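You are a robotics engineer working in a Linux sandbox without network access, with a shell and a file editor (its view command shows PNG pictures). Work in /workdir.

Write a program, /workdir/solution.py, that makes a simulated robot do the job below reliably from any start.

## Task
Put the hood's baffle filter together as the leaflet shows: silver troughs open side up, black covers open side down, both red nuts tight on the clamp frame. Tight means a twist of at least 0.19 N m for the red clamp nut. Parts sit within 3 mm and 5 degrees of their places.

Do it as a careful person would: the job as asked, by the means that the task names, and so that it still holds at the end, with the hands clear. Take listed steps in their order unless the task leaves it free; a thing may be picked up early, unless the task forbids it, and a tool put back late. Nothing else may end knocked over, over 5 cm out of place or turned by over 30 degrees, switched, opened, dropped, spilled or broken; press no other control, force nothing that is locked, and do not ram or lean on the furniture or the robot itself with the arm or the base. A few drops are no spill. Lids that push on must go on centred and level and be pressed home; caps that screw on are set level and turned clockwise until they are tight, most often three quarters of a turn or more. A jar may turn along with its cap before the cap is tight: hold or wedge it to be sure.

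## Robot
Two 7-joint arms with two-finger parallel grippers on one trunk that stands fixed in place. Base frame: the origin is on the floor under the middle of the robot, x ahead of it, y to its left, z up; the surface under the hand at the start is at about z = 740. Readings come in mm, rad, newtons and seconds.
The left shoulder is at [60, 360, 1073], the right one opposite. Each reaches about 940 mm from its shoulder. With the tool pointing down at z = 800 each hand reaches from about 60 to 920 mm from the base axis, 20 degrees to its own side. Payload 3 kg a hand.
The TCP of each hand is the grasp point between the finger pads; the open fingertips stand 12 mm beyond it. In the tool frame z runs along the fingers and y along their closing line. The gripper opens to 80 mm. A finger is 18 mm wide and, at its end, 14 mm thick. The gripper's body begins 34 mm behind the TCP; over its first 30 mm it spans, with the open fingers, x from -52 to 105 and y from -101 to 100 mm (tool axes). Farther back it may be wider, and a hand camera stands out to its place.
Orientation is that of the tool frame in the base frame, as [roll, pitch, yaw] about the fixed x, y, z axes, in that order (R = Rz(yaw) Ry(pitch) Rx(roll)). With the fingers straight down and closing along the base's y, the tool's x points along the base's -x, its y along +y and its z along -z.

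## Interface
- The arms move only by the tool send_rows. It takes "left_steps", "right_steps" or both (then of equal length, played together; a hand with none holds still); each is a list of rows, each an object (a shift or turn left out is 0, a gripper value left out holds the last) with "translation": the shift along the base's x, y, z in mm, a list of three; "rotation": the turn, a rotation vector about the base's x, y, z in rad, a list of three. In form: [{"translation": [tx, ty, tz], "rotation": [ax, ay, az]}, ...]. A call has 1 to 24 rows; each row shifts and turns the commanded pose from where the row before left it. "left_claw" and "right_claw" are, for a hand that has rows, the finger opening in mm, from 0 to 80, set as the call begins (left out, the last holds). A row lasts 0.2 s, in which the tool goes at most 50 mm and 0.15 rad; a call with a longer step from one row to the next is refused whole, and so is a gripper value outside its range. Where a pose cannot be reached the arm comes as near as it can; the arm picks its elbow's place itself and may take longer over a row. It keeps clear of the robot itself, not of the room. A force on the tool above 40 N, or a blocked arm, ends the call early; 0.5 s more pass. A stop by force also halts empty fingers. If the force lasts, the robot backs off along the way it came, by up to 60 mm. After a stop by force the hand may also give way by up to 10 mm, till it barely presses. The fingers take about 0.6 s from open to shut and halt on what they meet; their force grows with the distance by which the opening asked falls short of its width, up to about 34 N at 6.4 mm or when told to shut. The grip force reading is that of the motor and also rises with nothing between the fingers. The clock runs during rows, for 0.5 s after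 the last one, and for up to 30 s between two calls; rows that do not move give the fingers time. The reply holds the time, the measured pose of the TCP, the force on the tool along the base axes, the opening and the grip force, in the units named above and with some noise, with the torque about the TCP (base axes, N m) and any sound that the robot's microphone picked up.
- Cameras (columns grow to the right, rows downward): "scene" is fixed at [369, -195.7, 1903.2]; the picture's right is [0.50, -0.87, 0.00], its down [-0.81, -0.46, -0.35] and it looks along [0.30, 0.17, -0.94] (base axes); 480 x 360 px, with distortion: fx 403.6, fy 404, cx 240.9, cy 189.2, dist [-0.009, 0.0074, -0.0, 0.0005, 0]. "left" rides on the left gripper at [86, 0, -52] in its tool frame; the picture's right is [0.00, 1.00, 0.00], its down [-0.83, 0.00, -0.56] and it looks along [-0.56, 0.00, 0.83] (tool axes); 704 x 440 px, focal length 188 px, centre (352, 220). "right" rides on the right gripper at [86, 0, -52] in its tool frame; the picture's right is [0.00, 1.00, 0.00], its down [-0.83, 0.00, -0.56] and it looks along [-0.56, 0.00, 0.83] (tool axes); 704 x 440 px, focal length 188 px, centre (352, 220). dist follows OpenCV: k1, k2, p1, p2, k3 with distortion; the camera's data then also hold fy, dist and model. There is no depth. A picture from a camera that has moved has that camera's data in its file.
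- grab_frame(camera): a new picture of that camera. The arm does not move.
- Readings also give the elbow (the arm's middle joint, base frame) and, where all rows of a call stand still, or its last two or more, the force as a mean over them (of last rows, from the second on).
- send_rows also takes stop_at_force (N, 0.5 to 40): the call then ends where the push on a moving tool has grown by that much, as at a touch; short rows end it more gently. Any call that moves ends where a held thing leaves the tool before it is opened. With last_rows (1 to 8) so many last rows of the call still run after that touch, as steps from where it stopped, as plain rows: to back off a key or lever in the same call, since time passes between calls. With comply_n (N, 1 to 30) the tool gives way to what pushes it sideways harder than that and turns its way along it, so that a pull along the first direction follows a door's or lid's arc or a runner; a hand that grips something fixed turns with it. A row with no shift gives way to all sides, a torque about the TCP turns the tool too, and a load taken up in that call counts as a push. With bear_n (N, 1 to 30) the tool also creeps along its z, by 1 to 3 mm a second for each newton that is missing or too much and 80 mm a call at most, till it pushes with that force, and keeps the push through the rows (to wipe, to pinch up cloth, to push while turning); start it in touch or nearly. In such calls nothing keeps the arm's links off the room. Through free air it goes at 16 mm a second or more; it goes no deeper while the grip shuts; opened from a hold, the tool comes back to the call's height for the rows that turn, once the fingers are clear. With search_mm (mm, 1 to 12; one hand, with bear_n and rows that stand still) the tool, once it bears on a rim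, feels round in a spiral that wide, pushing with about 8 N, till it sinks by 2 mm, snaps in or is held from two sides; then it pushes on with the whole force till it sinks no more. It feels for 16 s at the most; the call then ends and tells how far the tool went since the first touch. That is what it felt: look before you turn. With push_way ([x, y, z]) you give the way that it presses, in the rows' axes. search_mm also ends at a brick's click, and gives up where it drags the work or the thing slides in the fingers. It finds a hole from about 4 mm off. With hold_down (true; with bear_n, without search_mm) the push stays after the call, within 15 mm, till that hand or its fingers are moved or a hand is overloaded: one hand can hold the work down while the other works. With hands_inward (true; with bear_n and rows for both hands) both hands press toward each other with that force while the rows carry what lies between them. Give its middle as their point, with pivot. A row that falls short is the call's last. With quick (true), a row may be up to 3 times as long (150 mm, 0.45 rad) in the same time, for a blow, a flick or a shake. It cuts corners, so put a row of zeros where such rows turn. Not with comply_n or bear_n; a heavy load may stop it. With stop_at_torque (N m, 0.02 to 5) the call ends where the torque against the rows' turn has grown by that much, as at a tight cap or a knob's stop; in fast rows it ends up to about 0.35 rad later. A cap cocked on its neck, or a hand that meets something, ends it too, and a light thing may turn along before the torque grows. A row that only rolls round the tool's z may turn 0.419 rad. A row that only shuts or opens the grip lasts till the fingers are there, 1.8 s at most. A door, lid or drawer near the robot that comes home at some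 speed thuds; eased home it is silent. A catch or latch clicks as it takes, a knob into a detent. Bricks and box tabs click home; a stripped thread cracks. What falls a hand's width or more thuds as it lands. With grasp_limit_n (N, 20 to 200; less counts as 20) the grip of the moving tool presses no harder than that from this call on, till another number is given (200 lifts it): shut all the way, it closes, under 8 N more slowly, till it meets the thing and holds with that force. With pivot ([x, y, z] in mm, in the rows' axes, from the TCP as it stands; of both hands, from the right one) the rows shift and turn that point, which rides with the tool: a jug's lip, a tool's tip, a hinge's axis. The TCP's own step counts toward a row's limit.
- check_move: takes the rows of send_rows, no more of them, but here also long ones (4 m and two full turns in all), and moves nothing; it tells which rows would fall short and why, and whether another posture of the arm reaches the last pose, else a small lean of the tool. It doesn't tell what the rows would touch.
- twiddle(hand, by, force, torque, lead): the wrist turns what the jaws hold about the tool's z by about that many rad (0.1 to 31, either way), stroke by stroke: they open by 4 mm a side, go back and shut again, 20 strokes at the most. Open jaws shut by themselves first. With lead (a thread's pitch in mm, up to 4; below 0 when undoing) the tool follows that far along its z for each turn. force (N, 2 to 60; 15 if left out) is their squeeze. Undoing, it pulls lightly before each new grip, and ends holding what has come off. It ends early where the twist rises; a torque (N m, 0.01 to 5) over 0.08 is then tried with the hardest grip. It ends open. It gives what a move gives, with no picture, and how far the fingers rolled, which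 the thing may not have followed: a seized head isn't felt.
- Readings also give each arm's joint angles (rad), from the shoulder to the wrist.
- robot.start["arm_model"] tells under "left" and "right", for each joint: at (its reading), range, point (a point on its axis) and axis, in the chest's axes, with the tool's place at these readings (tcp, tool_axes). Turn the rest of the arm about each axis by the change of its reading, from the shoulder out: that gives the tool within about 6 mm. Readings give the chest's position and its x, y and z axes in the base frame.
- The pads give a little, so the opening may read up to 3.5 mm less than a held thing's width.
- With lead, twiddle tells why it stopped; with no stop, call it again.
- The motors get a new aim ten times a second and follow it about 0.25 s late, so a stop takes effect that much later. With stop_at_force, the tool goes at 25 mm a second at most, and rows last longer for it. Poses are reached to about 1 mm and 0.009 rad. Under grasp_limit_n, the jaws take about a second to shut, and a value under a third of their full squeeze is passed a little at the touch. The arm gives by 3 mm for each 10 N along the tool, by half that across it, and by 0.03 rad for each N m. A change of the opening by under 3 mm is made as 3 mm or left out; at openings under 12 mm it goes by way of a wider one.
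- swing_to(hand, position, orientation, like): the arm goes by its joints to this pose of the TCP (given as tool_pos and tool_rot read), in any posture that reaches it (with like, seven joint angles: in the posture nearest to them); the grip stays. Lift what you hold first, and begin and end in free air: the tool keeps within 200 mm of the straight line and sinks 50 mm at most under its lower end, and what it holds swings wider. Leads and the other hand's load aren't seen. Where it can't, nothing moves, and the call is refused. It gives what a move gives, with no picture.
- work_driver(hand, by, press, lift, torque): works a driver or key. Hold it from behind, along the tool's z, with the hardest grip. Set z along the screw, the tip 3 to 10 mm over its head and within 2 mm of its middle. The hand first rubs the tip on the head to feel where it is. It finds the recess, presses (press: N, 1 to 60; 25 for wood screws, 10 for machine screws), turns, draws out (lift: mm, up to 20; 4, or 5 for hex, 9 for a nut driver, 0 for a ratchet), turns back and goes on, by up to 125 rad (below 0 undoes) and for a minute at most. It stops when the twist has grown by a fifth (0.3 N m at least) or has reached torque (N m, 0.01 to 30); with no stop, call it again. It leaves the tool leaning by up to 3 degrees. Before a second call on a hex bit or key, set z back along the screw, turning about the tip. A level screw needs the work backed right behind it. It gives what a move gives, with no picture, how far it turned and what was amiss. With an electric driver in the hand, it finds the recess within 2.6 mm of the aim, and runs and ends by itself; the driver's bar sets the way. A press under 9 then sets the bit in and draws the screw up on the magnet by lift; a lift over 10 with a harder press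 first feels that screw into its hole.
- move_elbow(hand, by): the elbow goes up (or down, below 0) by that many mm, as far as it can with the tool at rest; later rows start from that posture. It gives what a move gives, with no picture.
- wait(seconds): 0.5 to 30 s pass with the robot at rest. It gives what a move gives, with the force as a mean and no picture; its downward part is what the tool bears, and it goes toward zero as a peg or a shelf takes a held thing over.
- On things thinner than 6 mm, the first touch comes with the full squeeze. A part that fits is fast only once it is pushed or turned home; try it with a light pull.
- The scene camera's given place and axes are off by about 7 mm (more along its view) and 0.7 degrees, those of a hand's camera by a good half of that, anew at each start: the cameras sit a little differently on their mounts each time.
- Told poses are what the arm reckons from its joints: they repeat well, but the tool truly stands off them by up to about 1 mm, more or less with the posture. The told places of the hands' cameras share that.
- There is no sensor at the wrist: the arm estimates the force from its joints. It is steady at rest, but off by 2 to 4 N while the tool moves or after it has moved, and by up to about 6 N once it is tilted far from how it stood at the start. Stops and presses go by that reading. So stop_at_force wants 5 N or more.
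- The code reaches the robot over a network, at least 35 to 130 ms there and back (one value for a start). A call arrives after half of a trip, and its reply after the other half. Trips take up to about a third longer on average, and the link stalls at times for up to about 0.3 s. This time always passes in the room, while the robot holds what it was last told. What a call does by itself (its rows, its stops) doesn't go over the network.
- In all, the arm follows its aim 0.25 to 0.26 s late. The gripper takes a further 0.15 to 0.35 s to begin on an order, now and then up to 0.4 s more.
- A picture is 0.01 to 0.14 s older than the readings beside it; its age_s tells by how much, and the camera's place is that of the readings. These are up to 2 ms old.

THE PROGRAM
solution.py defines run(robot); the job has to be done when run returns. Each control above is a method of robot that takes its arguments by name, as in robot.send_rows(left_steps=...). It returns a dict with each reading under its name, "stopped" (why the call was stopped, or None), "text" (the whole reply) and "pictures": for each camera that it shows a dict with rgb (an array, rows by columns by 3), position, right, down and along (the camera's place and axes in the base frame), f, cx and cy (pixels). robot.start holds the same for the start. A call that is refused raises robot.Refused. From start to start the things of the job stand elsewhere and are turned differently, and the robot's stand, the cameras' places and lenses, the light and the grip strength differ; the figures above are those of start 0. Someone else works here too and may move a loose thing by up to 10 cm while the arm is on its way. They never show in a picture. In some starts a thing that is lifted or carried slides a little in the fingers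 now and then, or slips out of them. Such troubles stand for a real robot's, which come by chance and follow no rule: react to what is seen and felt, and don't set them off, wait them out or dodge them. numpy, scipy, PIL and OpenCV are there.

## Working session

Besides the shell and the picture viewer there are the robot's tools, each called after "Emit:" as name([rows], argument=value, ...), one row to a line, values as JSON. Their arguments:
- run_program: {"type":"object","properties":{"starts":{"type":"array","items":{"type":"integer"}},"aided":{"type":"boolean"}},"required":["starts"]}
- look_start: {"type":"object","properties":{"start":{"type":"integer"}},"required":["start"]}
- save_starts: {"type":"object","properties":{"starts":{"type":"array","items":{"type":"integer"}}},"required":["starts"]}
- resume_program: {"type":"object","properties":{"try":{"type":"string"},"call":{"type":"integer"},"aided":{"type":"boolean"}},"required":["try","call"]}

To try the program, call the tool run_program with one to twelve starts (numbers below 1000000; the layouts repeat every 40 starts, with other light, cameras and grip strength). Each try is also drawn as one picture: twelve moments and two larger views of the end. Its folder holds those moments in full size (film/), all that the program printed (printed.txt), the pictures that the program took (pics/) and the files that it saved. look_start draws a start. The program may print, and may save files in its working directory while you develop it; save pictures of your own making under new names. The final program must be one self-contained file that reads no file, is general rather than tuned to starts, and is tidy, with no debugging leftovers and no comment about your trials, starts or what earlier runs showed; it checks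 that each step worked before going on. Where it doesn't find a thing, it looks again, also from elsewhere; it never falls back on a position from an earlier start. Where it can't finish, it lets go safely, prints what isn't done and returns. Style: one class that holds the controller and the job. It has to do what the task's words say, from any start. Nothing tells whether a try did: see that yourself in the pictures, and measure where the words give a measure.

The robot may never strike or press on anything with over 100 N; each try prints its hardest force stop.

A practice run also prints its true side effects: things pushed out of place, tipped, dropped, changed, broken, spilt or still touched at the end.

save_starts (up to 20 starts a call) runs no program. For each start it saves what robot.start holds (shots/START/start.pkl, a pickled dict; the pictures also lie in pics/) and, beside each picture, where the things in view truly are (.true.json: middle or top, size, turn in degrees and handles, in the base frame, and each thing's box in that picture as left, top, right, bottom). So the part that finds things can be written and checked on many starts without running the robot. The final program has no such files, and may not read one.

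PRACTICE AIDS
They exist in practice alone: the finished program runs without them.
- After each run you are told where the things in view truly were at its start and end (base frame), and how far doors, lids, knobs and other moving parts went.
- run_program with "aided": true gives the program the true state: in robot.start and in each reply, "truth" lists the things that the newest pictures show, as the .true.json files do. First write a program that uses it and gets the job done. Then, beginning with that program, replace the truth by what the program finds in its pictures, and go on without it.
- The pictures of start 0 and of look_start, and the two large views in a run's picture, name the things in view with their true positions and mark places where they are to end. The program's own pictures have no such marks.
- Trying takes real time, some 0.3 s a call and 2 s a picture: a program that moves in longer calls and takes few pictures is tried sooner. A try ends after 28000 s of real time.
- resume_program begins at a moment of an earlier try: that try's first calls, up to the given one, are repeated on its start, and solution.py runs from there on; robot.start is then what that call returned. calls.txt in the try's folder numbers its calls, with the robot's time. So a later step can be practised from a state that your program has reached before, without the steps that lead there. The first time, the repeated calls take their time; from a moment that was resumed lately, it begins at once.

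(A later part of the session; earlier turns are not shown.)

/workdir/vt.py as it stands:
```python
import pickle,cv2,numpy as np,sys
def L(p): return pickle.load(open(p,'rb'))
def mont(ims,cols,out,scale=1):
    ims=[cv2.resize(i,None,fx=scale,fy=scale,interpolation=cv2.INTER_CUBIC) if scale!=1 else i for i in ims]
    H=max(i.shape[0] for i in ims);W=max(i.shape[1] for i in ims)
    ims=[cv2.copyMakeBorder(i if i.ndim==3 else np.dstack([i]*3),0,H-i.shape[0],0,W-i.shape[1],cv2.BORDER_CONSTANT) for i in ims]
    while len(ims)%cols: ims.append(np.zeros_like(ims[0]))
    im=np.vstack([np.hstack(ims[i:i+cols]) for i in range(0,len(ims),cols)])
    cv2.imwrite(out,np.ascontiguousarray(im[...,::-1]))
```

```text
truly, at the end (base frame, mm): filter frame middle [760.0, 170.0, 760.0], turned 3.0 degrees; silver trough middle [504.0, 215.0, 747.0], turned 37.0 degrees; silver trough middle [693.0, 402.0, 747.0], turned 7.0 degrees; silver trough middle [779.0, 384.0, 747.0], turned 2.0 degrees; silver trough middle [846.0, 371.0, 747.0], turned -1.0 degrees; black cover middle [837.0, 506.0, 747.0], turned -89.0 degrees; black cover middle [762.0, 642.0, 747.0], turned -56.0 degrees; black cover middle [516.0, -258.0, 747.0], turned -127.0 degrees; clamp frame middle [755.0, -137.0, 756.0], turned -96.0 degrees; red clamp nut middle [776.0, 28.0, 747.0], turned 104.0 degrees; red clamp nut middle [820.0, -402.0, 747.0], turned -26.0 degrees; green power board middle [359.0, -571.0, 753.0], turned -94.0 degrees; clear cover middle [544.0, -636.0, 770.0], turned -90.0 degrees; cover rest middle [544.0, -636.0, 750.0], turned -90.0 degrees; steel thumb nut middle [374.0, -666.0, 747.0], turned -90.0 degrees
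left go [760. 170. 860.] err [-0.3 -0.4  0.2] [-3.  2. -2.] F [-0.6, 0.9, -0.8] 19.5 0.0 t 14.7
left go [760. 170. 860.] err [0.  0.1 1. ] [-4. -2.  3.] F [-1.0, 0.3, -1.6] 19.5 0.1 t 17.4
left go [760. 170. 860.] err [ 0.2 -0.6  0.5] [-4.  0.  3.] F [-0.1, 0.6, -0.4] 19.5 0.0 t 20.2
left go [504. 215. 860.] err [0.4 0.4 0.2] [ 3. -0.  1.] F [0.2, 0.4, 0.2] 49.6 0.1 t 24.0
left go [504. 215. 800.] err [0.7 0.9 0.3] [3. 3. 3.] F [-0.3, 0.4, 0.1] 49.6 0.1 t 25.2
left go [504. 215. 860.] err [0.1 0.3 0.7] [ 3. -0.  3.] F [0.1, -0.2, -2.4] 49.6 0.1 t 26.4
left go [ 450.  360. 1000.] err [0.  1.  0.1] [-2.  2.  6.] F [-1.3, -0.6, -1.4] 49.6 0.1 t 28.6
right go [650.   86.7 860. ] err [ 0.1 -0.9  0.2] [ 2.  2. -0.] F [0.8, 0.8, 0.0] 19.5 0.0 t 31.9
right go [650.   86.7 860. ] err [-0.4 -0.8  0.5] [0. 0. 2.] F [-0.6, 0.7, -0.4] 19.5 0.1 t 34.7
right go [650.   86.7 860. ] err [-0.6 -1.3  0.2] [-2. -1. -1.] F [-0.3, 0.3, -0.7] 19.5 0.0 t 37.5
right go [ 755. -137.  860.] err [-0.1 -1.3  0.2] [4. 1. 4.] F [1.1, 2.1, -0.5] 49.6 0.0 t 39.6
right go [ 755. -137.  800.] err [-0.6 -1.4 -0.4] [2. 1. 6.] F [0.3, 0.4, -0.1] 49.6 0.0 t 40.8
right go [ 755. -137.  860.] err [-0.7 -0.6  0. ] [4. 1. 6.] F [0.4, 0.5, 0.1] 49.6 0.0 t 42.0
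right go [ 450. -360. 1000.] err [-1.1 -1.5  0.5] [2. 2. 2.] F [-0.1, 1.2, -1.3] 49.6 0.0 t 45.1

start 19: the program ran to its end; ended at 52 s after 39 calls; force stops 0; side effects: none; picture: runs/019_start19/film.png
truly, at the start (base frame, mm): filter frame middle [655.0, 39.0, 760.0], turned -85.0 degrees; silver trough middle [548.0, 329.0, 747.0], turned -92.0 degrees; silver trough middle [443.0, 78.0, 747.0], turned -1.0 degrees; silver trough middle [708.0, 273.0, 747.0], turned 16.0 degrees; silver trough middle [817.0, 149.0, 747.0], turned 180.0 degrees; black cover middle [761.0, 410.0, 747.0], turned 96.0 degrees; black cover middle [561.0, 452.0, 747.0], turned -142.0 degrees; black cover middle [716.0, -469.0, 747.0], turned 74.0 degrees; clamp frame middle [622.0, -272.0, 756.0], turned -93.0 degrees; red clamp nut middle [491.0, -35.0, 747.0], turned 159.0 degrees; red clamp nut middle [344.0, -205.0, 747.0], turned -128.0 degrees
truly, at the end (base frame, mm): filter frame middle [655.0, 39.0, 760.0], turned -85.0 degrees; silver trough middle [548.0, 329.0, 747.0], turned -92.0 degrees; silver trough middle [443.0, 78.0, 747.0], turned -1.0 degrees; silver trough middle [708.0, 273.0, 747.0], turned 16.0 degrees; silver trough middle [817.0, 149.0, 747.0], turned 180.0 degrees; black cover middle [761.0, 410.0, 747.0], turned 96.0 degrees; black cover middle [561.0, 452.0, 747.0], turned -142.0 degrees; black cover middle [716.0, -469.0, 747.0], turned 74.0 degrees; clamp frame middle [622.0, -272.0, 756.0], turned -93.0 degrees; red clamp nut middle [491.0, -35.0, 747.0], turned 159.0 degrees; red clamp nut middle [344.0, -205.0, 747.0], turned -128.0 degrees; green power board middle [309.0, -671.0, 753.0], turned -94.0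 degrees; clear cover middle [494.0, -736.0, 770.0], turned -90.0 degrees
left go [655.  39. 860.] err [0.1 0.4 0.5] [ 1.  2. -1.] F [1.0, -0.7, 0.9] 20.4 0.0 t 16.9
left go [655.  39. 860.] err [0.3 0.7 0.1] [-1.  0.  4.] F [-0.9, -1.1, -0.1] 20.4 0.0 t 19.9
left go [655.  39. 860.] err [-0.4  0.3  0.1] [-1.  3.  2.] F [1.2, -1.3, -0.1] 20.4 0.1 t 22.8
left go [548. 329. 860.] err [-0.1  0.5  0.6] [2. 4. 3.] F [-0.9, -0.8, 1.2] 50.4 0.0 t 25.3
left go [548. 329. 800.] err [0.4 0.3 0.4] [2. 4. 3.] F [-0.2, -2.6, 0.1] 50.4 0.2 t 26.6
left go [548. 329. 860.] err [0.1 0.3 0.6] [2. 4. 3.] F [-1.2, -2.5, -0.4] 50.4 0.0 t 27.9
left go [ 450.  360. 1000.] err [-0.2  0.9  0.7] [ 2. -2.  2.] F [-1.3, -1.1, -0.1] 50.4 0.1 t 29.7
right go [655.  39. 860.] err [-0.3  0.3  0.3] [2. 2. 1.] F [1.7, 1.2, 0.7] 20.0 0.1 t 32.7
right go [655.  39. 860.] err [-0.4 -0.2  0.6] [ 0.  0. -1.] F [-0.9, 0.2, -0.4] 20.0 0.0 t 35.6
right go [655.  39. 860.] err [-0.1  0.1  0.4] [-3. -5.  5.] F [1.1, 1.8, -1.9] 20.0 0.1 t 38.5
right go [ 622. -272.  860.] err [-0.8 -0.9  0.4] [-3.  1.  1.] F [1.1, -0.6, -1.1] 50.0 0.1 t 40.8
right go [ 622. -272.  800.] err [-0.9  0.   0.4] [-3. -1.  1.] F [1.5, 0.5, -1.3] 50.0 0.1 t 42.1
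right go [ 622. -272.  860.] err [-0.4 -0.7  0.9] [-3. -1.  1.] F [0.9, 1.4, -1.5] 50.0 0.0 t 43.4
right go [491. -35. 860.] err [-0.2  0.4  0.6] [ 2.  3. -0.] F [0.4, 0.8, -1.1] 50.0 0.0 t 47.0
right go [491. -35. 800.] err [-0.2  0.4  0.3] [1. 5. 2.] F [0.1, 0.3, 1.1] 50.0 0.1 t 48.3
right go [491. -35. 860.] err [-0.1  0.1  0.7] [3. 2. 2.] F [0.8, 0.1, -0.3] 50.0 0.0 t 49.7
right go [ 450. -360. 1000.] err [-0.4 -0.3  0.1] [2. 0. 2.] F [0.5, 0.5, -1.5] 50.0 0.2 t 52.1

start 23: the program ran to its end; ended at 55 s after 44 calls; force stops 0; side effects: none; picture: runs/019_start23/film.png
truly, at the start (base frame, mm): filter frame middle [735.0, -58.0, 760.0], turned -168.0 degrees; silver trough middle [530.0, 93.0, 747.0], turned -175.0 degrees; silver trough middle [659.0, 168.0, 747.0], turned 24.0 degrees; silver trough middle [770.0, 177.0, 747.0], turned 9.0 degrees; silver trough middle [901.0, 295.0, 747.0], turned 13.0 degrees; black cover middle [718.0, 302.0, 747.0], turned -91.0 degrees; black cover middle [706.0, 412.0, 747.0], turned -122.0 degrees; black cover middle [608.0, -311.0, 747.0], turned -176.0 degrees; clamp frame middle [784.0, -344.0, 756.0], turned -90.0 degrees; red clamp nut middle [607.0, -517.0, 747.0], turned 10.0 degrees; red clamp nut middle [502.0, -280.0, 747.0], turned 168.0 degrees; baffle filter leaflet middle [1006.0, -82.0, 873.0], turned -90.0 degrees
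truly, at the end (base frame, mm): filter frame middle [735.0, -58.0, 760.0], turned -168.0 degrees; silver trough middle [530.0, 93.0, 747.0], turned -175.0 degrees; silver trough middle [659.0, 168.0, 747.0], turned 24.0 degrees; silver trough middle [770.0, 177.0, 747.0], turned 9.0 degrees; silver trough middle [901.0, 295.0, 747.0], turned 13.0 degrees; black cover middle [718.0, 302.0, 747.0], turned -91.0 degrees; black cover middle [706.0, 412.0, 747.0], turned -122.0 degrees; black cover middle [608.0, -311.0, 747.0], turned -176.0 degrees; clamp frame middle [775.0, -394.0, 756.0], turned -90.0 degrees; red clamp nut middle [607.0, -517.0, 747.0], turned 10.0 degrees; red clamp nut middle [502.0, -280.0, 747.0], turned 168.0 degrees
rr [-0.9  0.5  0.2] [-2.  4. -2.] F [2.7, 0.4, -1.1] 20.2 0.0 t 17.6
left go [689.1 -29.6 860. ] err [-1.4  0.3  0.3] [-3.  2. -0.] F [1.3, 0.8, -0.4] 20.2 0.0 t 20.5
left go [659. 168. 860.] err [-0.8  0.5 -0.3] [-1.  3. -6.] F [0.3, 0.2, -1.9] 50.2 0.0 t 24.3
left go [659. 168. 800.] err [-0.9  0.1  0.5] [-3.  2. -4.] F [0.9, -1.8, -0.9] 50.2 0.2 t 25.5
left go [659. 168. 860.] err [-1.2  0.4  1.2] [-2.  1. -2.] F [0.0, -0.5, -1.1] 50.2 0.0 t 26.8
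left go [718. 302. 860.] err [-0.9  1.3  0.5] [-2.  4.  3.] F [1.8, -0.6, -0.3] 50.2 0.1 t 29.1
left go [718. 302. 800.] err [-1.3  0.5  0.8] [-2.  3. -0.] F [0.2, -0.8, 0.4] 50.2 0.0 t 30.4
left go [718. 302. 860.] err [-0.5  0.7  1.2] [-2.  2. -0.] F [-1.4, -0.5, -0.5] 50.2 0.1 t 31.6
   > the left forearm leant on something, up to 30 N
   > stopped in row 8 (left hand): the arm was blocked; the commanded pose is now the measured one
left go [ 450.  360. 1000.] err [ 8.7 -2.7 -5.8] [ 2. -4. -6.] F [1.4, 0.0, 0.0] 50.2 0.0 t 33.8
   > the left forearm leant on something, up to 18 N
right go [735. -58. 860.] err [-1.1  0.3 -0.1] [ 3. -4. -0.] F [-2.2, 1.1, 0.3] 19.6 0.1 t 36.7
   > the left forearm leant on something, up to 15 N
right go [735. -58. 860.] err [-0.4 -0.2 -0.3] [ 4. -0. -0.] F [-1.3, 1.0, 0.6] 19.6 0.0 t 39.5
   > the left forearm leant on something, up to 15 N
right go [735. -58. 860.] err [-0.3 -0.4 -0.6] [-1.  4. -2.] F [-1.7, 0.0, -0.8] 19.6 0.2 t 42.3
   > the left forearm leant on something, up to 16 N
right go [ 784. -344.  860.] err [-0.6  0.   0.2] [ 3.  5. -1.] F [-0.7, 2.9, -0.6] 49.6 0.0 t 44.7
   > the left forearm leant on something, up to 9 N
right go [ 784. -344.  800.] err [-0.4 -0.1 -0.6] [ 3.  5. -1.] F [-0.4, 1.2, 0.6] 49.6 0.2 t 45.9
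   > the left forearm leant on something, up to 7 N
right go [ 784. -344.  860.] err [-1.   0.2  0. ] [ 3.  5. -1.] F [-1.8, 0.7, -1.0] 49.6 0.0 t 47.2
   > the left forearm leant on something, up to 7 N
right go [ 502. -280.  860.] err [-0.6  0.9 -0.6] [ 5. -3. -5.] F [0.2, 1.6, 0.3] 49.6 0.0 t 50.6
   > the left forearm leant on something, up to 7 N
right go [ 502. -280.  800.] err [-0.8  0.4  0. ] [ 5. -1. -5.] F [-0.7, 0.8, -0.2] 49.6 0.1 t 51.9
   > the left forearm leant on something, up to 6 N
right go [ 502. -280.  860.] err [-1.   0.5  0.1] [ 5. -3. -5.] F [-2.1, 2.3, 0.7] 49.6 0.1 t 53.1
   > the left forearm leant on something, up to 16 N
right go [ 450. -360. 1000.] err [-0.7  0.9 -0.4] [10. -3. -2.] F [0.2, 1.6, -0.4] 49.6 0.0 t 54.6

start 24: the program ran to its end; ended at 61 s after 44 calls; force stops 0; side effects: none; picture: runs/019_start24/film.png
truly, at the start (base frame, mm): filter frame middle [686.0, 2.0, 760.0], turned -92.0 degrees; silver trough middle [403.0, 82.0, 747.0], turned -98.0 degrees; silver trough middle [629.0, 225.0, 747.0], turned 10.0 degrees; silver trough middle [737.0, 224.0, 747.0], turned -9.0 degrees; silver trough middle [917.0, 199.0, 747.0], turned 120.0 degrees; black cover middle [595.0, 348.0, 747.0], turned -91.0 degrees; black cover middle [735.0, 471.0, 747.0], turned 74.0 degrees; black cover middle [419.0, -139.0, 747.0], turned -79.0 degrees; clamp frame middle [730.0, -279.0, 756.0], turned -86.0 degrees; red clamp nut middle [644.0, -572.0, 747.0], turned -120.0 degrees; red clamp nut middle [411.0, -211.0, 747.0], turned 47.0 degrees; baffle filter leaflet middle [957.0, -85.0, 873.0], turned -91.0 degrees
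truly, at the end (base frame, mm): filter frame middle [686.0, 2.0, 760.0], turned -92.0 degrees; silver trough middle [403.0, 82.0, 747.0], turned -98.0 degrees; silver trough middle [629.0, 225.0, 747.0], turned 10.0 degrees; silver trough middle [737.0, 224.0, 747.0], turned -9.0 degrees; silver trough middle [917.0, 199.0, 747.0], turned 120.0 degrees; black cover middle [595.0, 348.0, 747.0], turned -91.0 degrees; black cover middle [735.0, 471.0, 747.0], turned 74.0 degrees; black cover middle [419.0, -139.0, 747.0], turned -79.0 degrees; clamp frame middle [730.0, -279.0, 756.0], turned -86.0 degrees; red clamp nut middle [644.0, -572.0, 747.0], turned -120.0 degrees; red clamp nut middle [411.0, -211.0, 747.0], turned 47.0 degrees
left go [686.   2. 860.] err [-0.6  0.7  0.5] [ 1.  1. -1.] F [1.1, 0.5, -1.1] 19.5 0.0 t 18.5
left go [686.   2. 860.] err [0.3 0.6 1.3] [-1. -3.  3.] F [1.3, 1.1, -0.8] 19.5 0.0 t 21.5
left go [686.   2. 860.] err [0.  0.5 1.2] [-2. -3. -1.] F [0.7, 1.2, 0.3] 19.5 0.2 t 24.5
left go [629. 225. 860.] err [0.5 0.3 0.8] [ 0. -1. -0.] F [1.6, 0.9, 0.3] 49.6 0.0 t 28.9
left go [629. 225. 800.] err [-0.1 -0.3  0.4] [ 2. -0.  2.] F [0.3, 0.7, 0.7] 49.6 0.1 t 30.3
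left go [629. 225. 860.] err [-0.3 -0.2  0.9] [ 0. -1.  2.] F [0.8, 1.0, -1.0] 49.6 0.2 t 31.6
left go [595. 348. 860.] err [ 0.5 -0.5  1.3] [-4. -3.  2.] F [1.5, 1.5, -0.4] 49.6 0.1 t 34.5
left go [595. 348. 800.] err [ 0.  -0.5  0.3] [-2.  2. -0.] F [1.2, 1.1, -0.4] 49.6 0.1 t 35.9
left go [595. 348. 860.] err [ 0.3 -0.5  1. ] [-2.  0. -0.] F [1.3, 0.4, 0.0] 49.6 0.0 t 37.2
left go [ 450.  360. 1000.] err [ 0.4 -0.2  0.7] [-4.  2.  2.] F [1.3, 1.1, -1.6] 49.6 0.1 t 39.2
right go [686.   2. 860.] err [-0.9 -0.3  0.6] [2. 1. 1.] F [-0.9, -0.1, -0.7] 19.5 0.1 t 42.3
right go [686.   2. 860.] err [ 0.3 -1.3  0.9] [-3. -2.  3.] F [0.2, 0.3, 0.2] 19.5 0.2 t 45.2
right go [686.   2. 860.] err [ 0.1 -1.1  1.1] [-3. -3.  5.] F [1.0, 1.4, 0.4] 19.5 0.0 t 48.2
right go [ 730. -279.  860.] err [ 0.4 -1.2  0.7] [ 3. -0.  2.] F [0.2, 1.5, 0.4] 49.6 0.1 t 50.7
right go [ 730. -279.  800.] err [ 0.8 -1.   0.7] [ 2. -0.  2.] F [-0.5, 0.2, 0.8] 49.6 0.1 t 52.1
right go [ 730. -279.  860.] err [ 0.5 -0.9  1.2] [ 2. -0.  2.] F [0.0, 0.3, 0.0] 49.6 0.0 t 53.5
right go [ 411. -211.  860.] err [-0.5 -0.8  0.6] [-3.  0.  0.] F [0.9, 0.1, 0.5] 49.6 0.1 t 55.9
right go [ 411. -211.  800.] err [ 0.1 -0.9  0.7] [-3.  1.  1.] F [-0.8, 0.0, 1.2] 49.6 0.0 t 57.3
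right go [ 411. -211.  860.] err [-0.2 -0.8  1. ] [-3.  0.  1.] F [-0.3, 0.5, -1.5] 49.6 0.0 t 58.8
right go [ 450. -360. 1000.] err [ 0.5 -1.4  1.2] [ 4. -2.  7.] F [1.9, 1.1, 0.7] 49.6 0.1 t 60.9

start 26: the program ran to its end; ended at 56 s after 39 calls; force stops 0; side effects: none; picture: runs/019_start26/film.png
truly, at the start (base frame, mm): filter frame middle [526.0, 145.0, 760.0], turned 2.0 degrees; silver trough middle [526.0, 343.0, 747.0], turned 57.0 degrees; silver trough middle [674.0, 361.0, 747.0], turned -6.0 degrees; silver trough middle [747.0, 111.0, 747.0], turned -37.0 degrees; silver trough middle [843.0, 405.0, 747.0], turned -82.0 degrees; black cover middle [772.0, 511.0, 747.0], turned -97.0 degrees; black cover middle [548.0, 569.0, 747.0], turned -18.0 degrees; black cover middle [390.0, -214.0, 747.0], turned 171.0 degrees; clamp frame middle [854.0, -244.0, 756.0], turned 169.0 degrees; red clamp nut middle [682.0, -338.0, 747.0], turned 48.0 degrees; red clamp nut middle [512.0, 5.0, 747.0], turned -144.0 degrees; baffle filter leaflet middle [953.0, 140.0, 873.0], turned -90.0 degrees
truly, at the end (base frame, mm): filter frame middle [526.0, 145.0, 760.0], turned 2.0 degrees; silver trough middle [526.0, 343.0, 747.0], turned 57.0 degrees; silver trough middle [674.0, 361.0, 747.0], turned -6.0 degrees; silver trough middle [747.0, 111.0, 747.0], turned -37.0 degrees; silver trough middle [843.0, 405.0, 747.0], turned -82.0 degrees; black cover middle [772.0, 511.0, 747.0], turned -97.0 degrees; black cover middle [548.0, 569.0, 747.0], turned -18.0 degrees; black cover middle [390.0, -214.0, 747.0], turned 171.0 degrees; clamp frame middle [854.0, -244.0, 756.0], turned 169.0 degrees; red clamp nut middle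 [682.0, -338.0, 747.0], turned 48.0 degrees; red clamp nut middle [512.0, 5.0, 747.0], turned -144.0 degrees; green power board middle [309.0, -571.0, 753.0], turned -94.0 degrees; clear cover middle [494.0, -636.0, 770.0], turned -90.0 degrees; cover rest middle [494.0, -636.0, 750.0], turned -90.0 degrees; steel thumb nut middle [324.0, -666.0, 747.0], turned -90.0 degrees
left go [526. 145. 860.] err [0.6 0.3 0.7] [ 0.  2. -1.] F [0.0, -0.4, 0.5] 20.5 0.0 t 19.1
left go [526. 145. 860.] err [0.7 0.3 0.5] [-2. -1.  1.] F [0.0, -2.5, 0.7] 20.5 0.0 t 22.1
left go [526. 145. 860.] err [0.1 0.1 0.6] [-3.  3.  5.] F [-1.3, -0.5, 1.2] 20.5 0.1 t 25.0
left go [526. 343. 860.] err [0.4 0.1 0.9] [ 1. -4. -4.] F [-0.6, -2.6, 1.0] 50.5 0.0 t 28.1
left go [526. 343. 800.] err [ 0.4 -0.5  0.1] [ 0. -0. -2.] F [0.5, -1.0, 1.4] 50.5 0.1 t 29.4
left go [526. 343. 860.] err [ 0.  -0.1  0.1] [ 1. -1. -2.] F [-0.4, -1.8, 2.0] 50.5 0.0 t 30.7
left go [ 450.  360. 1000.] err [ 0.4 -0.4  0.4] [-4.  2.  2.] F [0.4, -0.4, -0.5] 50.5 0.0 t 32.5
right go [526. 145. 860.] err [-0.6  0.6  0. ] [1. 2. 2.] F [1.9, 0.8, 1.4] 20.1 0.1 t 35.8
right go [526. 145. 860.] err [0.3 0.5 0.3] [1. 1. 3.] F [0.3, 0.7, 0.5] 20.1 0.0 t 38.7
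right go [526. 145. 860.] err [ 0.6 -0.3  0.7] [ 0. -0.  2.] F [0.2, 1.5, -0.6] 20.1 0.1 t 41.6
right go [ 792.2 -253.   860. ] err [1.1 0.2 0.7] [ 1.  4. -5.] F [0.8, 2.3, -1.0] 50.2 0.0 t 46.1
right go [ 792.2 -253.   800. ] err [0.7 0.7 0.1] [-1.  4. -2.] F [0.3, 0.3, 0.6] 50.2 0.0 t 47.4
right go [ 792.2 -253.   860. ] err [1.  1.3 0.4] [-1.  2. -2.] F [2.6, -0.1, -1.6] 50.2 0.1 t 48.7
right go [ 682. -338.  860.] err [0.9 1.2 0. ] [2. 3. 7.] F [1.0, 1.7, -0.4] 50.2 0.0 t 51.1
right go [ 682. -338.  800.] err [0.9 1.6 0.6] [2. 3. 4.] F [2.7, 0.5, 1.2] 50.2 0.1 t 52.4
right go [ 682. -338.  860.] err [0.7 1.  0.5] [2. 3. 4.] F [1.9, 2.0, 0.2] 50.2 0.1 t 53.7
right go [ 450. -360. 1000.] err [0.3 1.6 0.3] [-4. -5. -2.] F [-0.4, 1.1, 0.5] 50.2 0.0 t 55.7

start 30: the program ran to its end; ended at 52 s after 39 calls; force stops 0; side effects: none; picture: runs/019_start30/film.png
truly, at the start (base frame, mm): filter frame middle [647.0, 124.0, 760.0], turned -176.0 degrees; silver trough middle [490.0, 392.0, 747.0], turned -51.0 degrees; silver trough middle [650.0, 344.0, 747.0], turned 4.0 degrees; silver trough middle [727.0, 375.0, 747.0], turned 6.0 degrees; silver trough middle [803.0, 378.0, 747.0], turned 3.0 degrees; black cover middle [663.0, 532.0, 747.0], turned 77.0 degrees; black cover middle [632.0, 676.0, 747.0], turned -101.0 degrees; black cover middle [458.0, -59.0, 747.0], turned -99.0 degrees; clamp frame middle [733.0, -160.0, 756.0], turned -92.0 degrees; red clamp nut middle [620.0, -358.0, 747.0], turned 29.0 degrees; red clamp nut middle [498.0, -149.0, 747.0], turned 41.0 degrees
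truly, at the end (base frame, mm): filter frame middle [647.0, 124.0, 760.0], turned -176.0 degrees; silver trough middle [490.0, 392.0, 747.0], turned -51.0 degrees; silver trough middle [650.0, 344.0, 747.0], turned 4.0 degrees; silver trough middle [727.0, 375.0, 747.0], turned 6.0 degrees; silver trough middle [803.0, 378.0, 747.0], turned 3.0 degrees; black cover middle [663.0, 532.0, 747.0], turned 77.0 degrees; black cover middle [632.0, 676.0, 747.0], turned -101.0 degrees; black cover middle [458.0, -59.0, 747.0], turned -99.0 degrees; clamp frame middle [733.0, -160.0, 756.0], turned -92.0 degrees; red clamp nut middle [620.0, -358.0, 747.0], turned 29.0 degrees; red clamp nut middle [498.0, -149.0, 747.0], turned 41.0 degrees; green power board middle [309.0, -571.0, 753.0], turned -94.0 degrees; clear cover middle [494.0, -636.0, 770.0], turned -90.0 degrees; cover rest middle [494.0, -636.0, 750.0], turned -90.0 degrees; steel thumb nut middle [324.0, -666.0, 747.0], turned -90.0 degrees
left go [647. 124. 860.] err [-0.1  1.   0.3] [-0. -2. -2.] F [0.2, -1.2, -1.7] 19.7 0.0 t 16.1
left go [647. 124. 860.] err [-0.1  0.6  0.6] [-1.  0.  4.] F [0.0, -2.9, -2.1] 19.7 0.0 t 18.9
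left go [647. 124. 860.] err [-0.3  0.2  1.1] [-5. -1.  2.] F [0.3, -0.4, -3.1] 19.7 0.2 t 21.7
left go [650. 344. 860.] err [1.  1.5 1. ] [ 0. -2. -2.] F [-0.5, -1.9, -3.1] 49.8 0.1 t 26.1
left go [650. 344. 800.] err [0.6 0.8 0.9] [-2. -1.  0.] F [-0.2, -1.7, -0.2] 49.8 0.1 t 27.4
left go [650. 344. 860.] err [0.2 1.  0.4] [ 0. -2.  0.] F [0.3, -0.7, -2.1] 49.8 0.1 t 28.6
left go [ 450.  360. 1000.] err [0.4 0.8 0.1] [-4. -0.  2.] F [0.8, 0.8, -1.3] 49.8 0.1 t 31.6
right go [630.9 110.8 860. ] err [ 0.5 -0.3  0. ] [ 5.  1. -4.] F [-1.6, 0.7, 0.7] 20.2 0.0 t 34.8
right go [630.9 110.8 860. ] err [ 0.4 -0.8  0.4] [-3.  1. -2.] F [-1.8, -1.6, 0.5] 20.2 0.1 t 37.6
right go [630.9 110.8 860. ] err [ 0.9 -0.8  0. ] [-1.  0. -3.] F [0.0, 0.9, -1.3] 20.2 0.1 t 40.5
right go [ 733. -160.  860.] err [ 0.5 -0.6 -0.2] [ 2.  2. -0.] F [-1.6, -0.2, 0.3] 50.3 0.1 t 42.7
right go [ 733. -160.  800.] err [ 0.7  0.3 -0.2] [0. 2. 2.] F [-3.3, -1.0, -0.1] 50.3 0.0 t 43.9
right go [ 733. -160.  860.] err [ 0.5 -0.6 -0.4] [ 2.  2. -0.] F [-1.2, 0.2, -0.8] 50.3 0.0 t 45.2
right go [ 620. -358.  860.] err [ 0.1 -0.4  0.1] [ 3. -2.  1.] F [-0.3, 0.8, -0.3] 50.3 0.0 t 47.5
right go [ 620. -358.  800.] err [ 0.4 -0.6  0.2] [ 2. -1. -6.] F [-1.2, -0.3, 0.8] 50.3 0.1 t 48.8
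right go [ 620. -358.  860.] err [-0.2 -0.3 -0.4] [ 2. -2. -6.] F [-1.6, 1.3, -1.3] 50.3 0.1 t 50.0
right go [ 450. -360. 1000.] err [ 0.4 -0.5 -0.8] [-2. -0.  4.] F [-0.4, -0.4, -0.4] 50.3 0.1 t 51.8

start 31: the program ran to its end; ended at 53 s after 39 calls; force stops 0; side effects: none; picture: runs/019_start31/film.png
truly, at the start (base frame, mm): filter frame middle [628.0, 90.0, 760.0], turned -10.0 degrees; silver trough middle [591.0, 325.0, 747.0], turned 150.0 degrees; silver trough middle [722.0, 331.0, 747.0], turned 23.0 degrees; silver trough middle [829.0, 273.0, 747.0], turned -5.0 degrees; silver trough middle [924.0, 286.0, 747.0], turned 4.0 degrees; black cover middle [684.0, 455.0, 747.0], turned 92.0 degrees; black cover middle [789.0, 541.0, 747.0], turned -72.0 degrees; black cover middle [813.0, -381.0, 747.0], turned 97.0 degrees; clamp frame middle [841.0, -200.0, 756.0], turned -94.0 degrees; red clamp nut middle [683.0, -201.0, 747.0], turned 156.0 degrees; red clamp nut middle [826.0, -449.0, 747.0], turned -118.0 degrees
truly, at the end (base frame, mm): filter frame middle [628.0, 90.0, 760.0], turned -10.0 degrees; silver trough middle [591.0, 325.0, 747.0], turned 150.0 degrees; silver trough middle [722.0, 331.0, 747.0], turned 23.0 degrees; silver trough middle [829.0, 273.0, 747.0], turned -5.0 degrees; silver trough middle [924.0, 286.0, 747.0], turned 4.0 degrees; black cover middle [684.0, 455.0, 747.0], turned 92.0 degrees; black cover middle [789.0, 541.0, 747.0], turned -72.0 degrees; black cover middle [813.0, -381.0, 747.0], turned 97.0 degrees; clamp frame middle [841.0, -200.0, 756.0], turned -94.0 degrees; red clamp nut middle [683.0, -201.0, 747.0], turned 156.0 degrees; red clamp nut middle [826.0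, -449.0, 747.0], turned -118.0 degrees; green power board middle [409.0, -621.0, 753.0], turned -94.0 degrees; clear cover middle [594.0, -686.0, 770.0], turned -90.0 degrees; steel thumb nut middle [424.0, -716.0, 747.0], turned -90.0 degrees; cover rest middle [594.0, -686.0, 750.0], turned -90.0 degrees
left go [628.  90. 860.] err [-0.7  0.1  0.1] [-1.  2. -5.] F [-0.9, 1.8, -0.2] 20.2 0.1 t 17.2
left go [628.  90. 860.] err [-0.8  0.1  0.5] [-1.  1.  2.] F [0.5, 1.2, -0.2] 20.2 0.1 t 20.1
left go [628.  90. 860.] err [-0.8  0.8  1.2] [ 2. -4. -1.] F [1.6, 0.0, -0.3] 20.2 0.0 t 22.9
left go [591. 325. 860.] err [-1.1  0.4  1.1] [-4. -2.  3.] F [0.0, 1.6, -1.0] 50.2 0.1 t 25.7
left go [591. 325. 800.] err [-0.6 -0.4  0.7] [-3. -0.  3.] F [1.0, 0.5, -0.4] 50.2 0.1 t 26.9
left go [591. 325. 860.] err [-0.8 -1.   0.6] [-4. -2.  1.] F [0.6, 0.9, -0.7] 50.2 0.0 t 28.1
left go [ 450.  360. 1000.] err [-1.  -0.5  1.7] [ 0. -0. -4.] F [1.4, 2.4, -0.3] 50.2 0.1 t 30.5
right go [628.  90. 860.] err [ 0.1 -0.6 -0.3] [ 3.  3. -3.] F [-0.7, -0.5, -1.7] 19.9 0.0 t 33.8
right go [628.  90. 860.] err [-0.2 -0.1 -0.4] [-1.  2.  8.] F [-1.0, 0.4, -1.1] 19.9 0.0 t 36.6
right go [628.  90. 860.] err [-0.3 -0.8 -0.8] [-0. -4.  0.] F [-0.4, -1.0, -0.9] 19.9 0.1 t 40.1
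right go [ 784.9 -211.5  860. ] err [-0.4 -0.2 -0.7] [4. 1. 4.] F [-0.5, -0.5, -0.7] 50.0 0.1 t 42.6
right go [ 784.9 -211.5  800. ] err [-0.8 -0.3  0.1] [2. 0. 5.] F [0.5, 0.3, -0.2] 50.0 0.0 t 43.8
right go [ 784.9 -211.5  860. ] err [-0.5 -0.2 -0.1] [2. 1. 4.] F [0.5, -0.9, -2.3] 50.0 0.0 t 45.0
right go [ 683. -201.  860.] err [-0.7 -0.9  0.3] [ 5. -2. -1.] F [0.8, -0.3, -1.1] 50.0 0.1 t 48.6
right go [ 683. -201.  800.] err [-1.3 -1.  -0.7] [4. 0. 3.] F [-0.2, -0.9, -0.4] 50.0 0.1 t 49.8
right go [ 683. -201.  860.] err [-0.4 -0.6  0.3] [-1.  1.  3.] F [-0.8, -0.8, -1.4] 50.0 0.1 t 51.0
right go [ 450. -360. 1000.] err [-1.4  0.  -0.5] [-2. -2.  6.] F [-0.4, -0.4, -2.2] 50.0 0.1 t 53.2

start 35: the program ran to its end; ended at 53 s after 39 calls; force stops 0; side effects: none; picture: runs/019_start35/film.png
truly, at the start (base frame, mm): filter frame middle [682.0, 147.0, 760.0], turned 173.0 degrees; silver trough middle [506.0, 388.0, 747.0], turned -42.0 degrees; silver trough middle [640.0, 413.0, 747.0], turned -7.0 degrees; silver trough middle [707.0, 408.0, 747.0], turned 1.0 degrees; silver trough middle [798.0, 413.0, 747.0], turned -1.0 degrees; black cover middle [632.0, 559.0, 747.0], turned 90.0 degrees; black cover middle [569.0, 655.0, 747.0], turned -82.0 degrees; black cover middle [496.0, -359.0, 747.0], turned -87.0 degrees; clamp frame middle [650.0, -141.0, 756.0], turned -95.0 degrees; red clamp nut middle [798.0, -225.0, 747.0], turned -36.0 degrees; red clamp nut middle [478.0, -78.0, 747.0], turned 167.0 degrees
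truly, at the end (base frame, mm): filter frame middle [682.0, 147.0, 760.0], turned 173.0 degrees; silver trough middle [506.0, 388.0, 747.0], turned -42.0 degrees; silver trough middle [640.0, 413.0, 747.0], turned -7.0 degrees; silver trough middle [707.0, 408.0, 747.0], turned 1.0 degrees; silver trough middle [798.0, 413.0, 747.0], turned -1.0 degrees; black cover middle [632.0, 559.0, 747.0], turned 90.0 degrees; black cover middle [569.0, 655.0, 747.0], turned -82.0 degrees; black cover middle [496.0, -359.0, 747.0], turned -87.0 degrees; clamp frame middle [650.0, -141.0, 756.0], turned -95.0 degrees; red clamp nut middle [798.0, -225.0, 747.0], turned -36.0 degrees; red clamp nut middle [478.0, -78.0, 747.0], turned 167.0 degrees; green power board middle [309.0, -571.0, 753.0], turned -94.0 degrees; clear cover middle [494.0, -636.0, 770.0], turned -90.0 degrees; cover rest middle [494.0, -636.0, 750.0], turned -90.0 degrees; steel thumb nut middle [324.0, -666.0, 747.0], turned -90.0 degrees
left go [682. 147. 860.] err [-1.1  0.6  1.2] [ 1.  6. -3.] F [0.0, 0.5, 1.1] 20.4 0.0 t 16.1
left go [682. 147. 860.] err [-1.4  0.8  1.4] [-3.  1. -4.] F [0.3, -0.2, 0.8] 20.4 0.1 t 19.0
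left go [682. 147. 860.] err [-1.7  0.7  1.7] [-5. -1. -2.] F [-0.1, 0.6, 0.1] 20.4 0.1 t 21.8
left go [506. 388. 860.] err [-1.5  1.   1.8] [-2. -3. -0.] F [-0.5, 0.1, -0.8] 50.3 0.0 t 24.1
left go [506. 388. 800.] err [-1.1  0.4  1.6] [-1. -1. -0.] F [0.7, 0.5, -0.1] 50.3 0.1 t 25.5
left go [506. 388. 860.] err [-0.6  0.9  1.4] [-1. -1. -0.] F [0.0, 0.1, 0.1] 50.3 0.1 t 27.5
left go [ 450.  360. 1000.] err [-0.3  1.   1.3] [-1. -2.  2.] F [-0.5, 0.4, 0.0] 50.3 0.1 t 29.4
right go [633.6 107.5 860. ] err [-0.4  0.7  0.5] [ 0.  3. -0.] F [0.1, -1.3, -0.3] 20.4 0.0 t 32.7
right go [633.6 107.5 860. ] err [-0.2  0.3  0.5] [-2.  2. -1.] F [0.0, -0.7, 0.0] 20.4 0.1 t 35.5
right go [633.6 107.5 860. ] err [0.  0.8 0.8] [-2. -2. -4.] F [-0.1, -1.8, -0.4] 20.4 0.1 t 38.4
right go [ 650. -141.  860.] err [0.  0.3 0.6] [ 0.  1. -3.] F [-0.6, -1.2, -0.4] 50.3 0.1 t 41.1
right go [ 650. -141.  800.] err [ 0.3  0.7 -0.1] [ 0.  1. -3.] F [0.0, -0.8, 0.2] 50.3 0.1 t 42.4
right go [ 650. -141.  860.] err [0.1 0.7 0.4] [-0. -2. -3.] F [-0.3, -0.5, 0.1] 50.3 0.0 t 43.6
right go [ 787.9 -226.8  860. ] err [0.9 1.2 0.3] [0. 6. 4.] F [-1.6, -0.6, 0.0] 50.3 0.0 t 47.3
right go [ 787.9 -226.8  800. ] err [1.1 1.3 0.1] [-0. -1. -3.] F [-0.4, -1.9, -0.3] 50.3 0.0 t 48.5
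right go [ 787.9 -226.8  860. ] err [0.9 1.7 0.3] [-0. -1. -3.] F [0.5, 0.1, -1.2] 50.3 0.0 t 49.8
right go [ 450. -360. 1000.] err [0.6 1.4 0.1] [2. 0. 2.] F [-0.7, -1.1, -0.7] 50.3 0.0 t 52.6

start 38: the program ran to its end; ended at 55 s after 39 calls; force stops 0; side effects: none; picture: runs/019_start38/film.png
truly, at the start (base frame, mm): filter frame middle [739.0, 184.0, 760.0], turned 178.0 degrees; silver trough middle [646.0, 403.0, 747.0], turned -8.0 degrees; silver trough middle [736.0, 391.0, 747.0], turned -10.0 degrees; silver trough middle [491.0, 324.0, 747.0], turned 8.0 degrees; silver trough middle [838.0, 405.0, 747.0], turned -13.0 degrees; black cover middle [751.0, 550.0, 747.0], turned -89.0 degrees; black cover middle [701.0, 656.0, 747.0], turned -55.0 degrees; black cover middle [511.0, -207.0, 747.0], turned 135.0 degrees; clamp frame middle [750.0, -93.0, 756.0], turned -72.0 degrees; red clamp nut middle [485.0, 27.0, 747.0], turned -167.0 degrees; red clamp nut middle [601.0, -320.0, 747.0], turned -65.0 degrees
truly, at the end (base frame, mm): filter frame middle [739.0, 184.0, 760.0], turned 178.0 degrees; silver trough middle [646.0, 403.0, 747.0], turned -8.0 degrees; silver trough middle [736.0, 391.0, 747.0], turned -10.0 degrees; silver trough middle [491.0, 324.0, 747.0], turned 8.0 degrees; silver trough middle [838.0, 405.0, 747.0], turned -13.0 degrees; black cover middle [751.0, 550.0, 747.0], turned -89.0 degrees; black cover middle [701.0, 656.0, 747.0], turned -55.0 degrees; black cover middle [511.0, -207.0, 747.0], turned 135.0 degrees; clamp frame middle [750.0, -93.0, 756.0], turned -72.0 degrees; red clamp nut middle [485.0, 27.0, 747.0], turned -167.0 degrees; red clamp nut middle [601.0, -320.0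, 747.0], turned -65.0 degrees; green power board middle [359.0, -521.0, 753.0], turned -94.0 degrees; clear cover middle [544.0, -586.0, 770.0], turned -90.0 degrees; cover rest middle [544.0, -586.0, 750.0], turned -90.0 degrees; steel thumb nut middle [374.0, -616.0, 747.0], turned -90.0 degrees
left go [739. 184. 860.] err [-0.2  0.5  0.4] [4. 0. 2.] F [-0.6, 0.3, 1.7] 20.0 0.1 t 14.8
left go [739. 184. 860.] err [-0.2  0.7  0.2] [-5.  1.  2.] F [-1.2, 0.9, 2.0] 20.0 0.0 t 17.7
left go [739. 184. 860.] err [-0.6  0.5  0.5] [-3. -2. -1.] F [-0.1, 1.3, 2.0] 20.0 0.1 t 20.6
left go [491. 324. 860.] err [-0.5  1.3  1. ] [-2.  1.  2.] F [0.9, 0.6, 3.1] 49.9 0.0 t 25.3
left go [491. 324. 800.] err [-0.4  0.6  1.1] [-1.  1.  4.] F [0.2, 0.3, 1.9] 49.9 0.0 t 26.6
left go [491. 324. 860.] err [-0.7  0.9  0.6] [-0.  2.  4.] F [-0.1, 0.9, -0.7] 49.9 0.1 t 27.9
left go [ 450.  360. 1000.] err [-0.1  0.8  1.3] [-2. -5.  6.] F [0.8, 0.5, 1.2] 49.9 0.3 t 30.8
right go [637.5 102.7 860. ] err [-0.5  0.8  0.1] [-1.  1.  1.] F [-2.7, -0.8, 1.6] 20.2 0.0 t 34.2
right go [637.5 102.7 860. ] err [-0.   0.7  0.4] [-5.  0. -4.] F [-3.3, 0.1, -0.4] 20.2 0.1 t 37.1
right go [637.5 102.7 860. ] err [-0.1  0.7  0.3] [-1.  1.  2.] F [-2.1, -1.5, 2.0] 20.2 0.1 t 40.0
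right go [750. -93. 860.] err [-0.6  0.5  0.3] [-0.  1. -0.] F [-1.6, 1.0, 0.6] 50.4 0.0 t 42.1
right go [750. -93. 800.] err [-0.6  0.8  0.1] [-0.  1. -0.] F [-1.7, 0.1, 1.9] 50.4 0.0 t 43.4
right go [750. -93. 860.] err [-0.2  0.7 -0.3] [-0.  1. -0.] F [-1.6, -0.5, 0.3] 50.4 0.0 t 44.6
right go [ 601. -320.  860.] err [0.2 1.  0.6] [-2. -0. -0.] F [-1.7, -0.7, -0.3] 50.4 0.1 t 50.1
right go [ 601. -320.  800.] err [0.1 1.3 0.3] [-1. -2. -1.] F [-3.8, -0.3, -1.6] 50.4 0.1 t 51.6
right go [ 601. -320.  860.] err [0.  0.9 0.5] [-1. -2. -1.] F [-3.4, 0.3, -0.8] 50.4 0.0 t 52.9
right go [ 450. -360. 1000.] err [-0.2  0.9  0.3] [-1.  0. -2.] F [-1.8, 0.1, 0.5] 50.4 0.2 t 55.3
```

```bash
cd /workdir; ls runs; ls runs/*_start38
```

```text
002_start1
004_start0
005_start0
006_start0
007_start0
008_start0
009_start0
010_start0
011_start0
012_start0
013_start0
014_start0
015_start0
016_start0
017_start0
018_start0
019_start15
019_start19
019_start2
019_start23
019_start24
019_start26
019_start3
019_start30
019_start31
019_start35
019_start38
019_start5
calls.txt
film
film.png
fl0.pkl
fl1.pkl
fl2.pkl
fr0.pkl
fr1.pkl
fr2.pkl
pframe0.pkl
pframe1.pkl
pics
pnut0.pkl
pnut1.pkl
printed.txt
ptrough0.pkl
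ptrough1.pkl
sl0.pkl
sl1.pkl
sl2.pkl
solution.py
sr0.pkl
sr1.pkl
sr2.pkl
truth.pkl
```

```bash
cd /workdir; python3 - <<'EOF'
from vt import *
import glob,os
for s in (5,23):
    for n in ['sl0','sl1','sl2','fl0','fl1','fl2','ptrough0','pcover0','fr0','fr2','pframe0','pframe1','pnut0']:
        st=L(f'runs/019_start{s}/{n}.pkl')['st']
        print(s,n,st['clock'],st['left_tool_pos'],st['left_elbow'],st['left_joint angles'],[t['centre'][:2] for t in st['truth'] if t['name']=='clamp frame'])
d=L('shots/5/start.pkl'); 
for j in d['arm_model']['left']['joints'] if isinstance(d['arm_model']['left'],dict) and 'joints' in d['arm_model']['left'] else [d['arm_model']['left']]: print(j)
print({k:v for k,v in d['arm_model']['left'].items() if k!='joints'}); print(d['left_elbow'],d['left_tool_pos'])
print([j['axis'] for j in d['arm_model']['right']['joints']])
EOF
```

```text
5 sl0 1.7 [429.8, 289.9, 1040.0] [-18.1, 366.0, 1389.8] [0.134, -0.496, 0.051, 2.651, 0.03, 0.986, 0.164] [[787.0, -367.0]]
5 sl1 4.2 [699.8, 340.8, 1040.2] [234.1, 348.8, 1349.0] [0.103, 0.309, -0.08, 1.737, 0.028, 1.105, -1.211] [[787.0, -367.0]]
5 sl2 8.4 [679.7, 230.6, 1040.0] [219.9, 308.1, 1352.9] [0.442, 0.291, -0.262, 1.773, 0.084, 1.087, 1.377] [[787.0, -367.0]]
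5 fl0 15.4 [631.4, -69.4, 859.5] [280.0, 191.7, 1246.1] [0.656, 0.759, -0.016, 1.497, 0.017, 0.887, -1.408] [[787.0, -367.0]]
5 fl1 18.3 [632.2, -69.2, 860.6] [259.1, 164.0, 1243.0] [0.857, 0.777, -0.269, 1.496, 0.241, 0.897, -0.134] [[787.0, -367.0]]
5 fl2 21.9 [631.4, -68.8, 860.4] [237.0, 136.9, 1232.0] [1.042, 0.833, -0.51, 1.485, 0.463, 0.944, 1.147] [[787.0, -367.0]]
5 ptrough0 26.3 [680.2, 156.9, 860.2] [285.0, 268.0, 1292.0] [0.428, 0.583, -0.12, 1.813, 0.093, 0.747, -1.518] [[787.0, -367.0]]
5 pcover0 31.7 [646.0, 311.3, 859.7] [259.1, 285.0, 1321.1] [0.531, 0.471, -0.449, 2.075, 0.323, 0.656, -0.393] [[787.0, -367.0]]
5 fr0 39.5 [455.5, 357.8, 995.6] [26.8, 428.9, 1390.1] [0.539, -0.417, -0.543, 2.66, -0.29, 0.857, 0.215] [[787.0, -367.0]]
5 fr2 45.2 [455.4, 357.9, 995.6] [26.8, 428.9, 1390.1] [0.539, -0.417, -0.543, 2.66, -0.29, 0.855, 0.215] [[787.0, -367.0]]
5 pframe0 49.9 [455.6, 357.9, 995.8] [26.8, 428.9, 1390.1] [0.539, -0.417, -0.543, 2.658, -0.288, 0.857, 0.215] [[787.0, -367.0]]
5 pframe1 51.8 [455.6, 357.8, 995.8] [27.1, 429.0, 1390.9] [0.539, -0.417, -0.543, 2.658, -0.288, 0.857, 0.215] [[787.0, -367.0]]
5 pnut0 54.7 [455.6, 357.8, 995.7] [27.1, 429.0, 1390.9] [0.539, -0.417, -0.543, 2.658, -0.288, 0.857, 0.215] [[787.0, -367.0]]
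23 sl0 1.8 [429.6, 289.8, 1039.8] [-19.0, 360.1, 1389.9] [0.094, -0.496, 0.091, 2.649, 0.051, 0.988, 0.145] [[784.0, -344.0]]
23 sl1 4.3 [699.9, 340.1, 1040.3] [233.0, 352.1, 1350.1] [0.061, 0.304, -0.035, 1.744, 0.014, 1.093, -1.203] [[784.0, -344.0]]
23 sl2 8.6 [680.0, 230.6, 1039.7] [221.1, 310.9, 1353.0] [0.403, 0.288, -0.216, 1.775, 0.068, 1.084, 1.386] [[784.0, -344.0]]
23 fl0 14.8 [688.0, -29.9, 860.1] [306.9, 207.1, 1222.1] [0.555, 0.841, 0.0, 1.347, 0.002, 0.955, -1.4] [[784.0, -344.0]]
23 fl1 17.6 [688.2, -29.1, 860.2] [288.9, 178.8, 1218.8] [0.738, 0.86, -0.255, 1.342, 0.237, 0.972, -0.12] [[784.0, -344.0]]
23 fl2 20.5 [687.7, -29.3, 860.3] [271.8, 152.2, 1208.9] [0.909, 0.911, -0.497, 1.335, 0.464, 1.009, 1.169] [[784.0, -344.0]]
23 ptrough0 24.3 [658.2, 168.5, 859.7] [269.9, 265.0, 1305.0] [0.497, 0.531, -0.197, 1.915, 0.157, 0.712, -0.949] [[784.0, -344.0]]
23 pcover0 29.1 [717.1, 303.3, 860.5] [299.8, 278.1, 1279.0] [0.463, 0.649, -0.421, 1.765, 0.353, 0.805, -0.143] [[784.0, -344.0]]
23 fr0 36.7 [457.8, 356.8, 994.4] [31.0, 430.0, 1390.9] [0.559, -0.408, -0.56, 2.651, -0.284, 0.857, 0.22] [[784.0, -344.0]]
23 fr2 42.3 [457.8, 356.8, 994.5] [31.0, 430.0, 1390.9] [0.557, -0.408, -0.559, 2.651, -0.284, 0.857, 0.22] [[784.0, -344.0]]
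23 pframe0 44.7 [458.0, 356.4, 994.6] [30.9, 428.9, 1391.1] [0.559, -0.407, -0.559, 2.649, -0.283, 0.857, 0.22] [[784.0, -344.0]]
23 pframe1 45.9 [457.9, 356.6, 994.5] [30.9, 428.9, 1391.1] [0.557, -0.408, -0.559, 2.649, -0.284, 0.857, 0.22] [[775.0, -394.0]]
23 pnut0 50.6 [457.9, 356.6, 994.6] [30.9, 428.9, 1391.1] [0.557, -0.408, -0.559, 2.649, -0.283, 0.857, 0.22] [[775.0, -394.0]]
{'at': [0.15673, -0.1576, 0.10315, 2.3808, 0.02042, 0.91752, 0.24679], 'range': [[-2.86234, 2.86234], [-1.72788, 1.72788], [-2.86234, 2.86234], [0.10472, 3.03687], [-2.86234, 2.86234], [-0.57596, 3.12414], [-3.64774, 2.07694]], 'point': [[60.0, 360.0, 0.0], [60.0, 360.0, 0.0], [11.0, 367.7, 312.1], [89.7, 346.7, 325.0], [433.7, 258.5, 157.1], [433.7, 258.5, 157.1], [519.1, 237.0, 50.1]], 'axis': [[0.0, 0.0, -1.0], [0.156, 0.9878, 0.0], [0.155, -0.0245, -0.9876], [0.2557, 0.9666, 0.0162], [-0.7702, 0.1936, 0.6077], [0.2438, 0.9698, 0.0], [-0.0001, 0.0, 1.0]], 'slides': [False, False, False, False, False, False, False], 'tcp': [519.1, 237.0, -49.9], 'tool_axes': [[-1.0, -0.0005, -0.0001], [-0.0005, 1.0, 0.0], [0.0001, 0.0, -1.0]]}
{'at': [0.15673, -0.1576, 0.10315, 2.3808, 0.02042, 0.91752, 0.24679], 'range': [[-2.86234, 2.86234], [-1.72788, 1.72788], [-2.86234, 2.86234], [0.10472, 3.03687], [-2.86234, 2.86234], [-0.57596, 3.12414], [-3.64774, 2.07694]], 'point': [[60.0, 360.0, 0.0], [60.0, 360.0, 0.0], [11.0, 367.7, 312.1], [89.7, 346.7, 325.0], [433.7, 258.5, 157.1], [433.7, 258.5, 157.1], [519.1, 237.0, 50.1]], 'axis': [[0.0, 0.0, -1.0], [0.156, 0.9878, 0.0], [0.155, -0.0245, -0.9876], [0.2557, 0.9666, 0.0162], [-0.7702, 0.1936, 0.6077], [0.2438, 0.9698, 0.0], [-0.0001, 0.0, 1.0]], 'slides': [False, False, False, False, False, False, False], 'tcp': [519.1, 237.0, -49.9], 'tool_axes': [[-1.0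, -0.0005, -0.0001], [-0.0005, 1.0, 0.0], [0.0001, 0.0, -1.0]]}
[90.0, 347.0, 1398.0] [519.1, 237.0, 1022.8]Traceback (most recent call last):
  File "<stdin>", line 10, in <module>
KeyError: 'joints'
```

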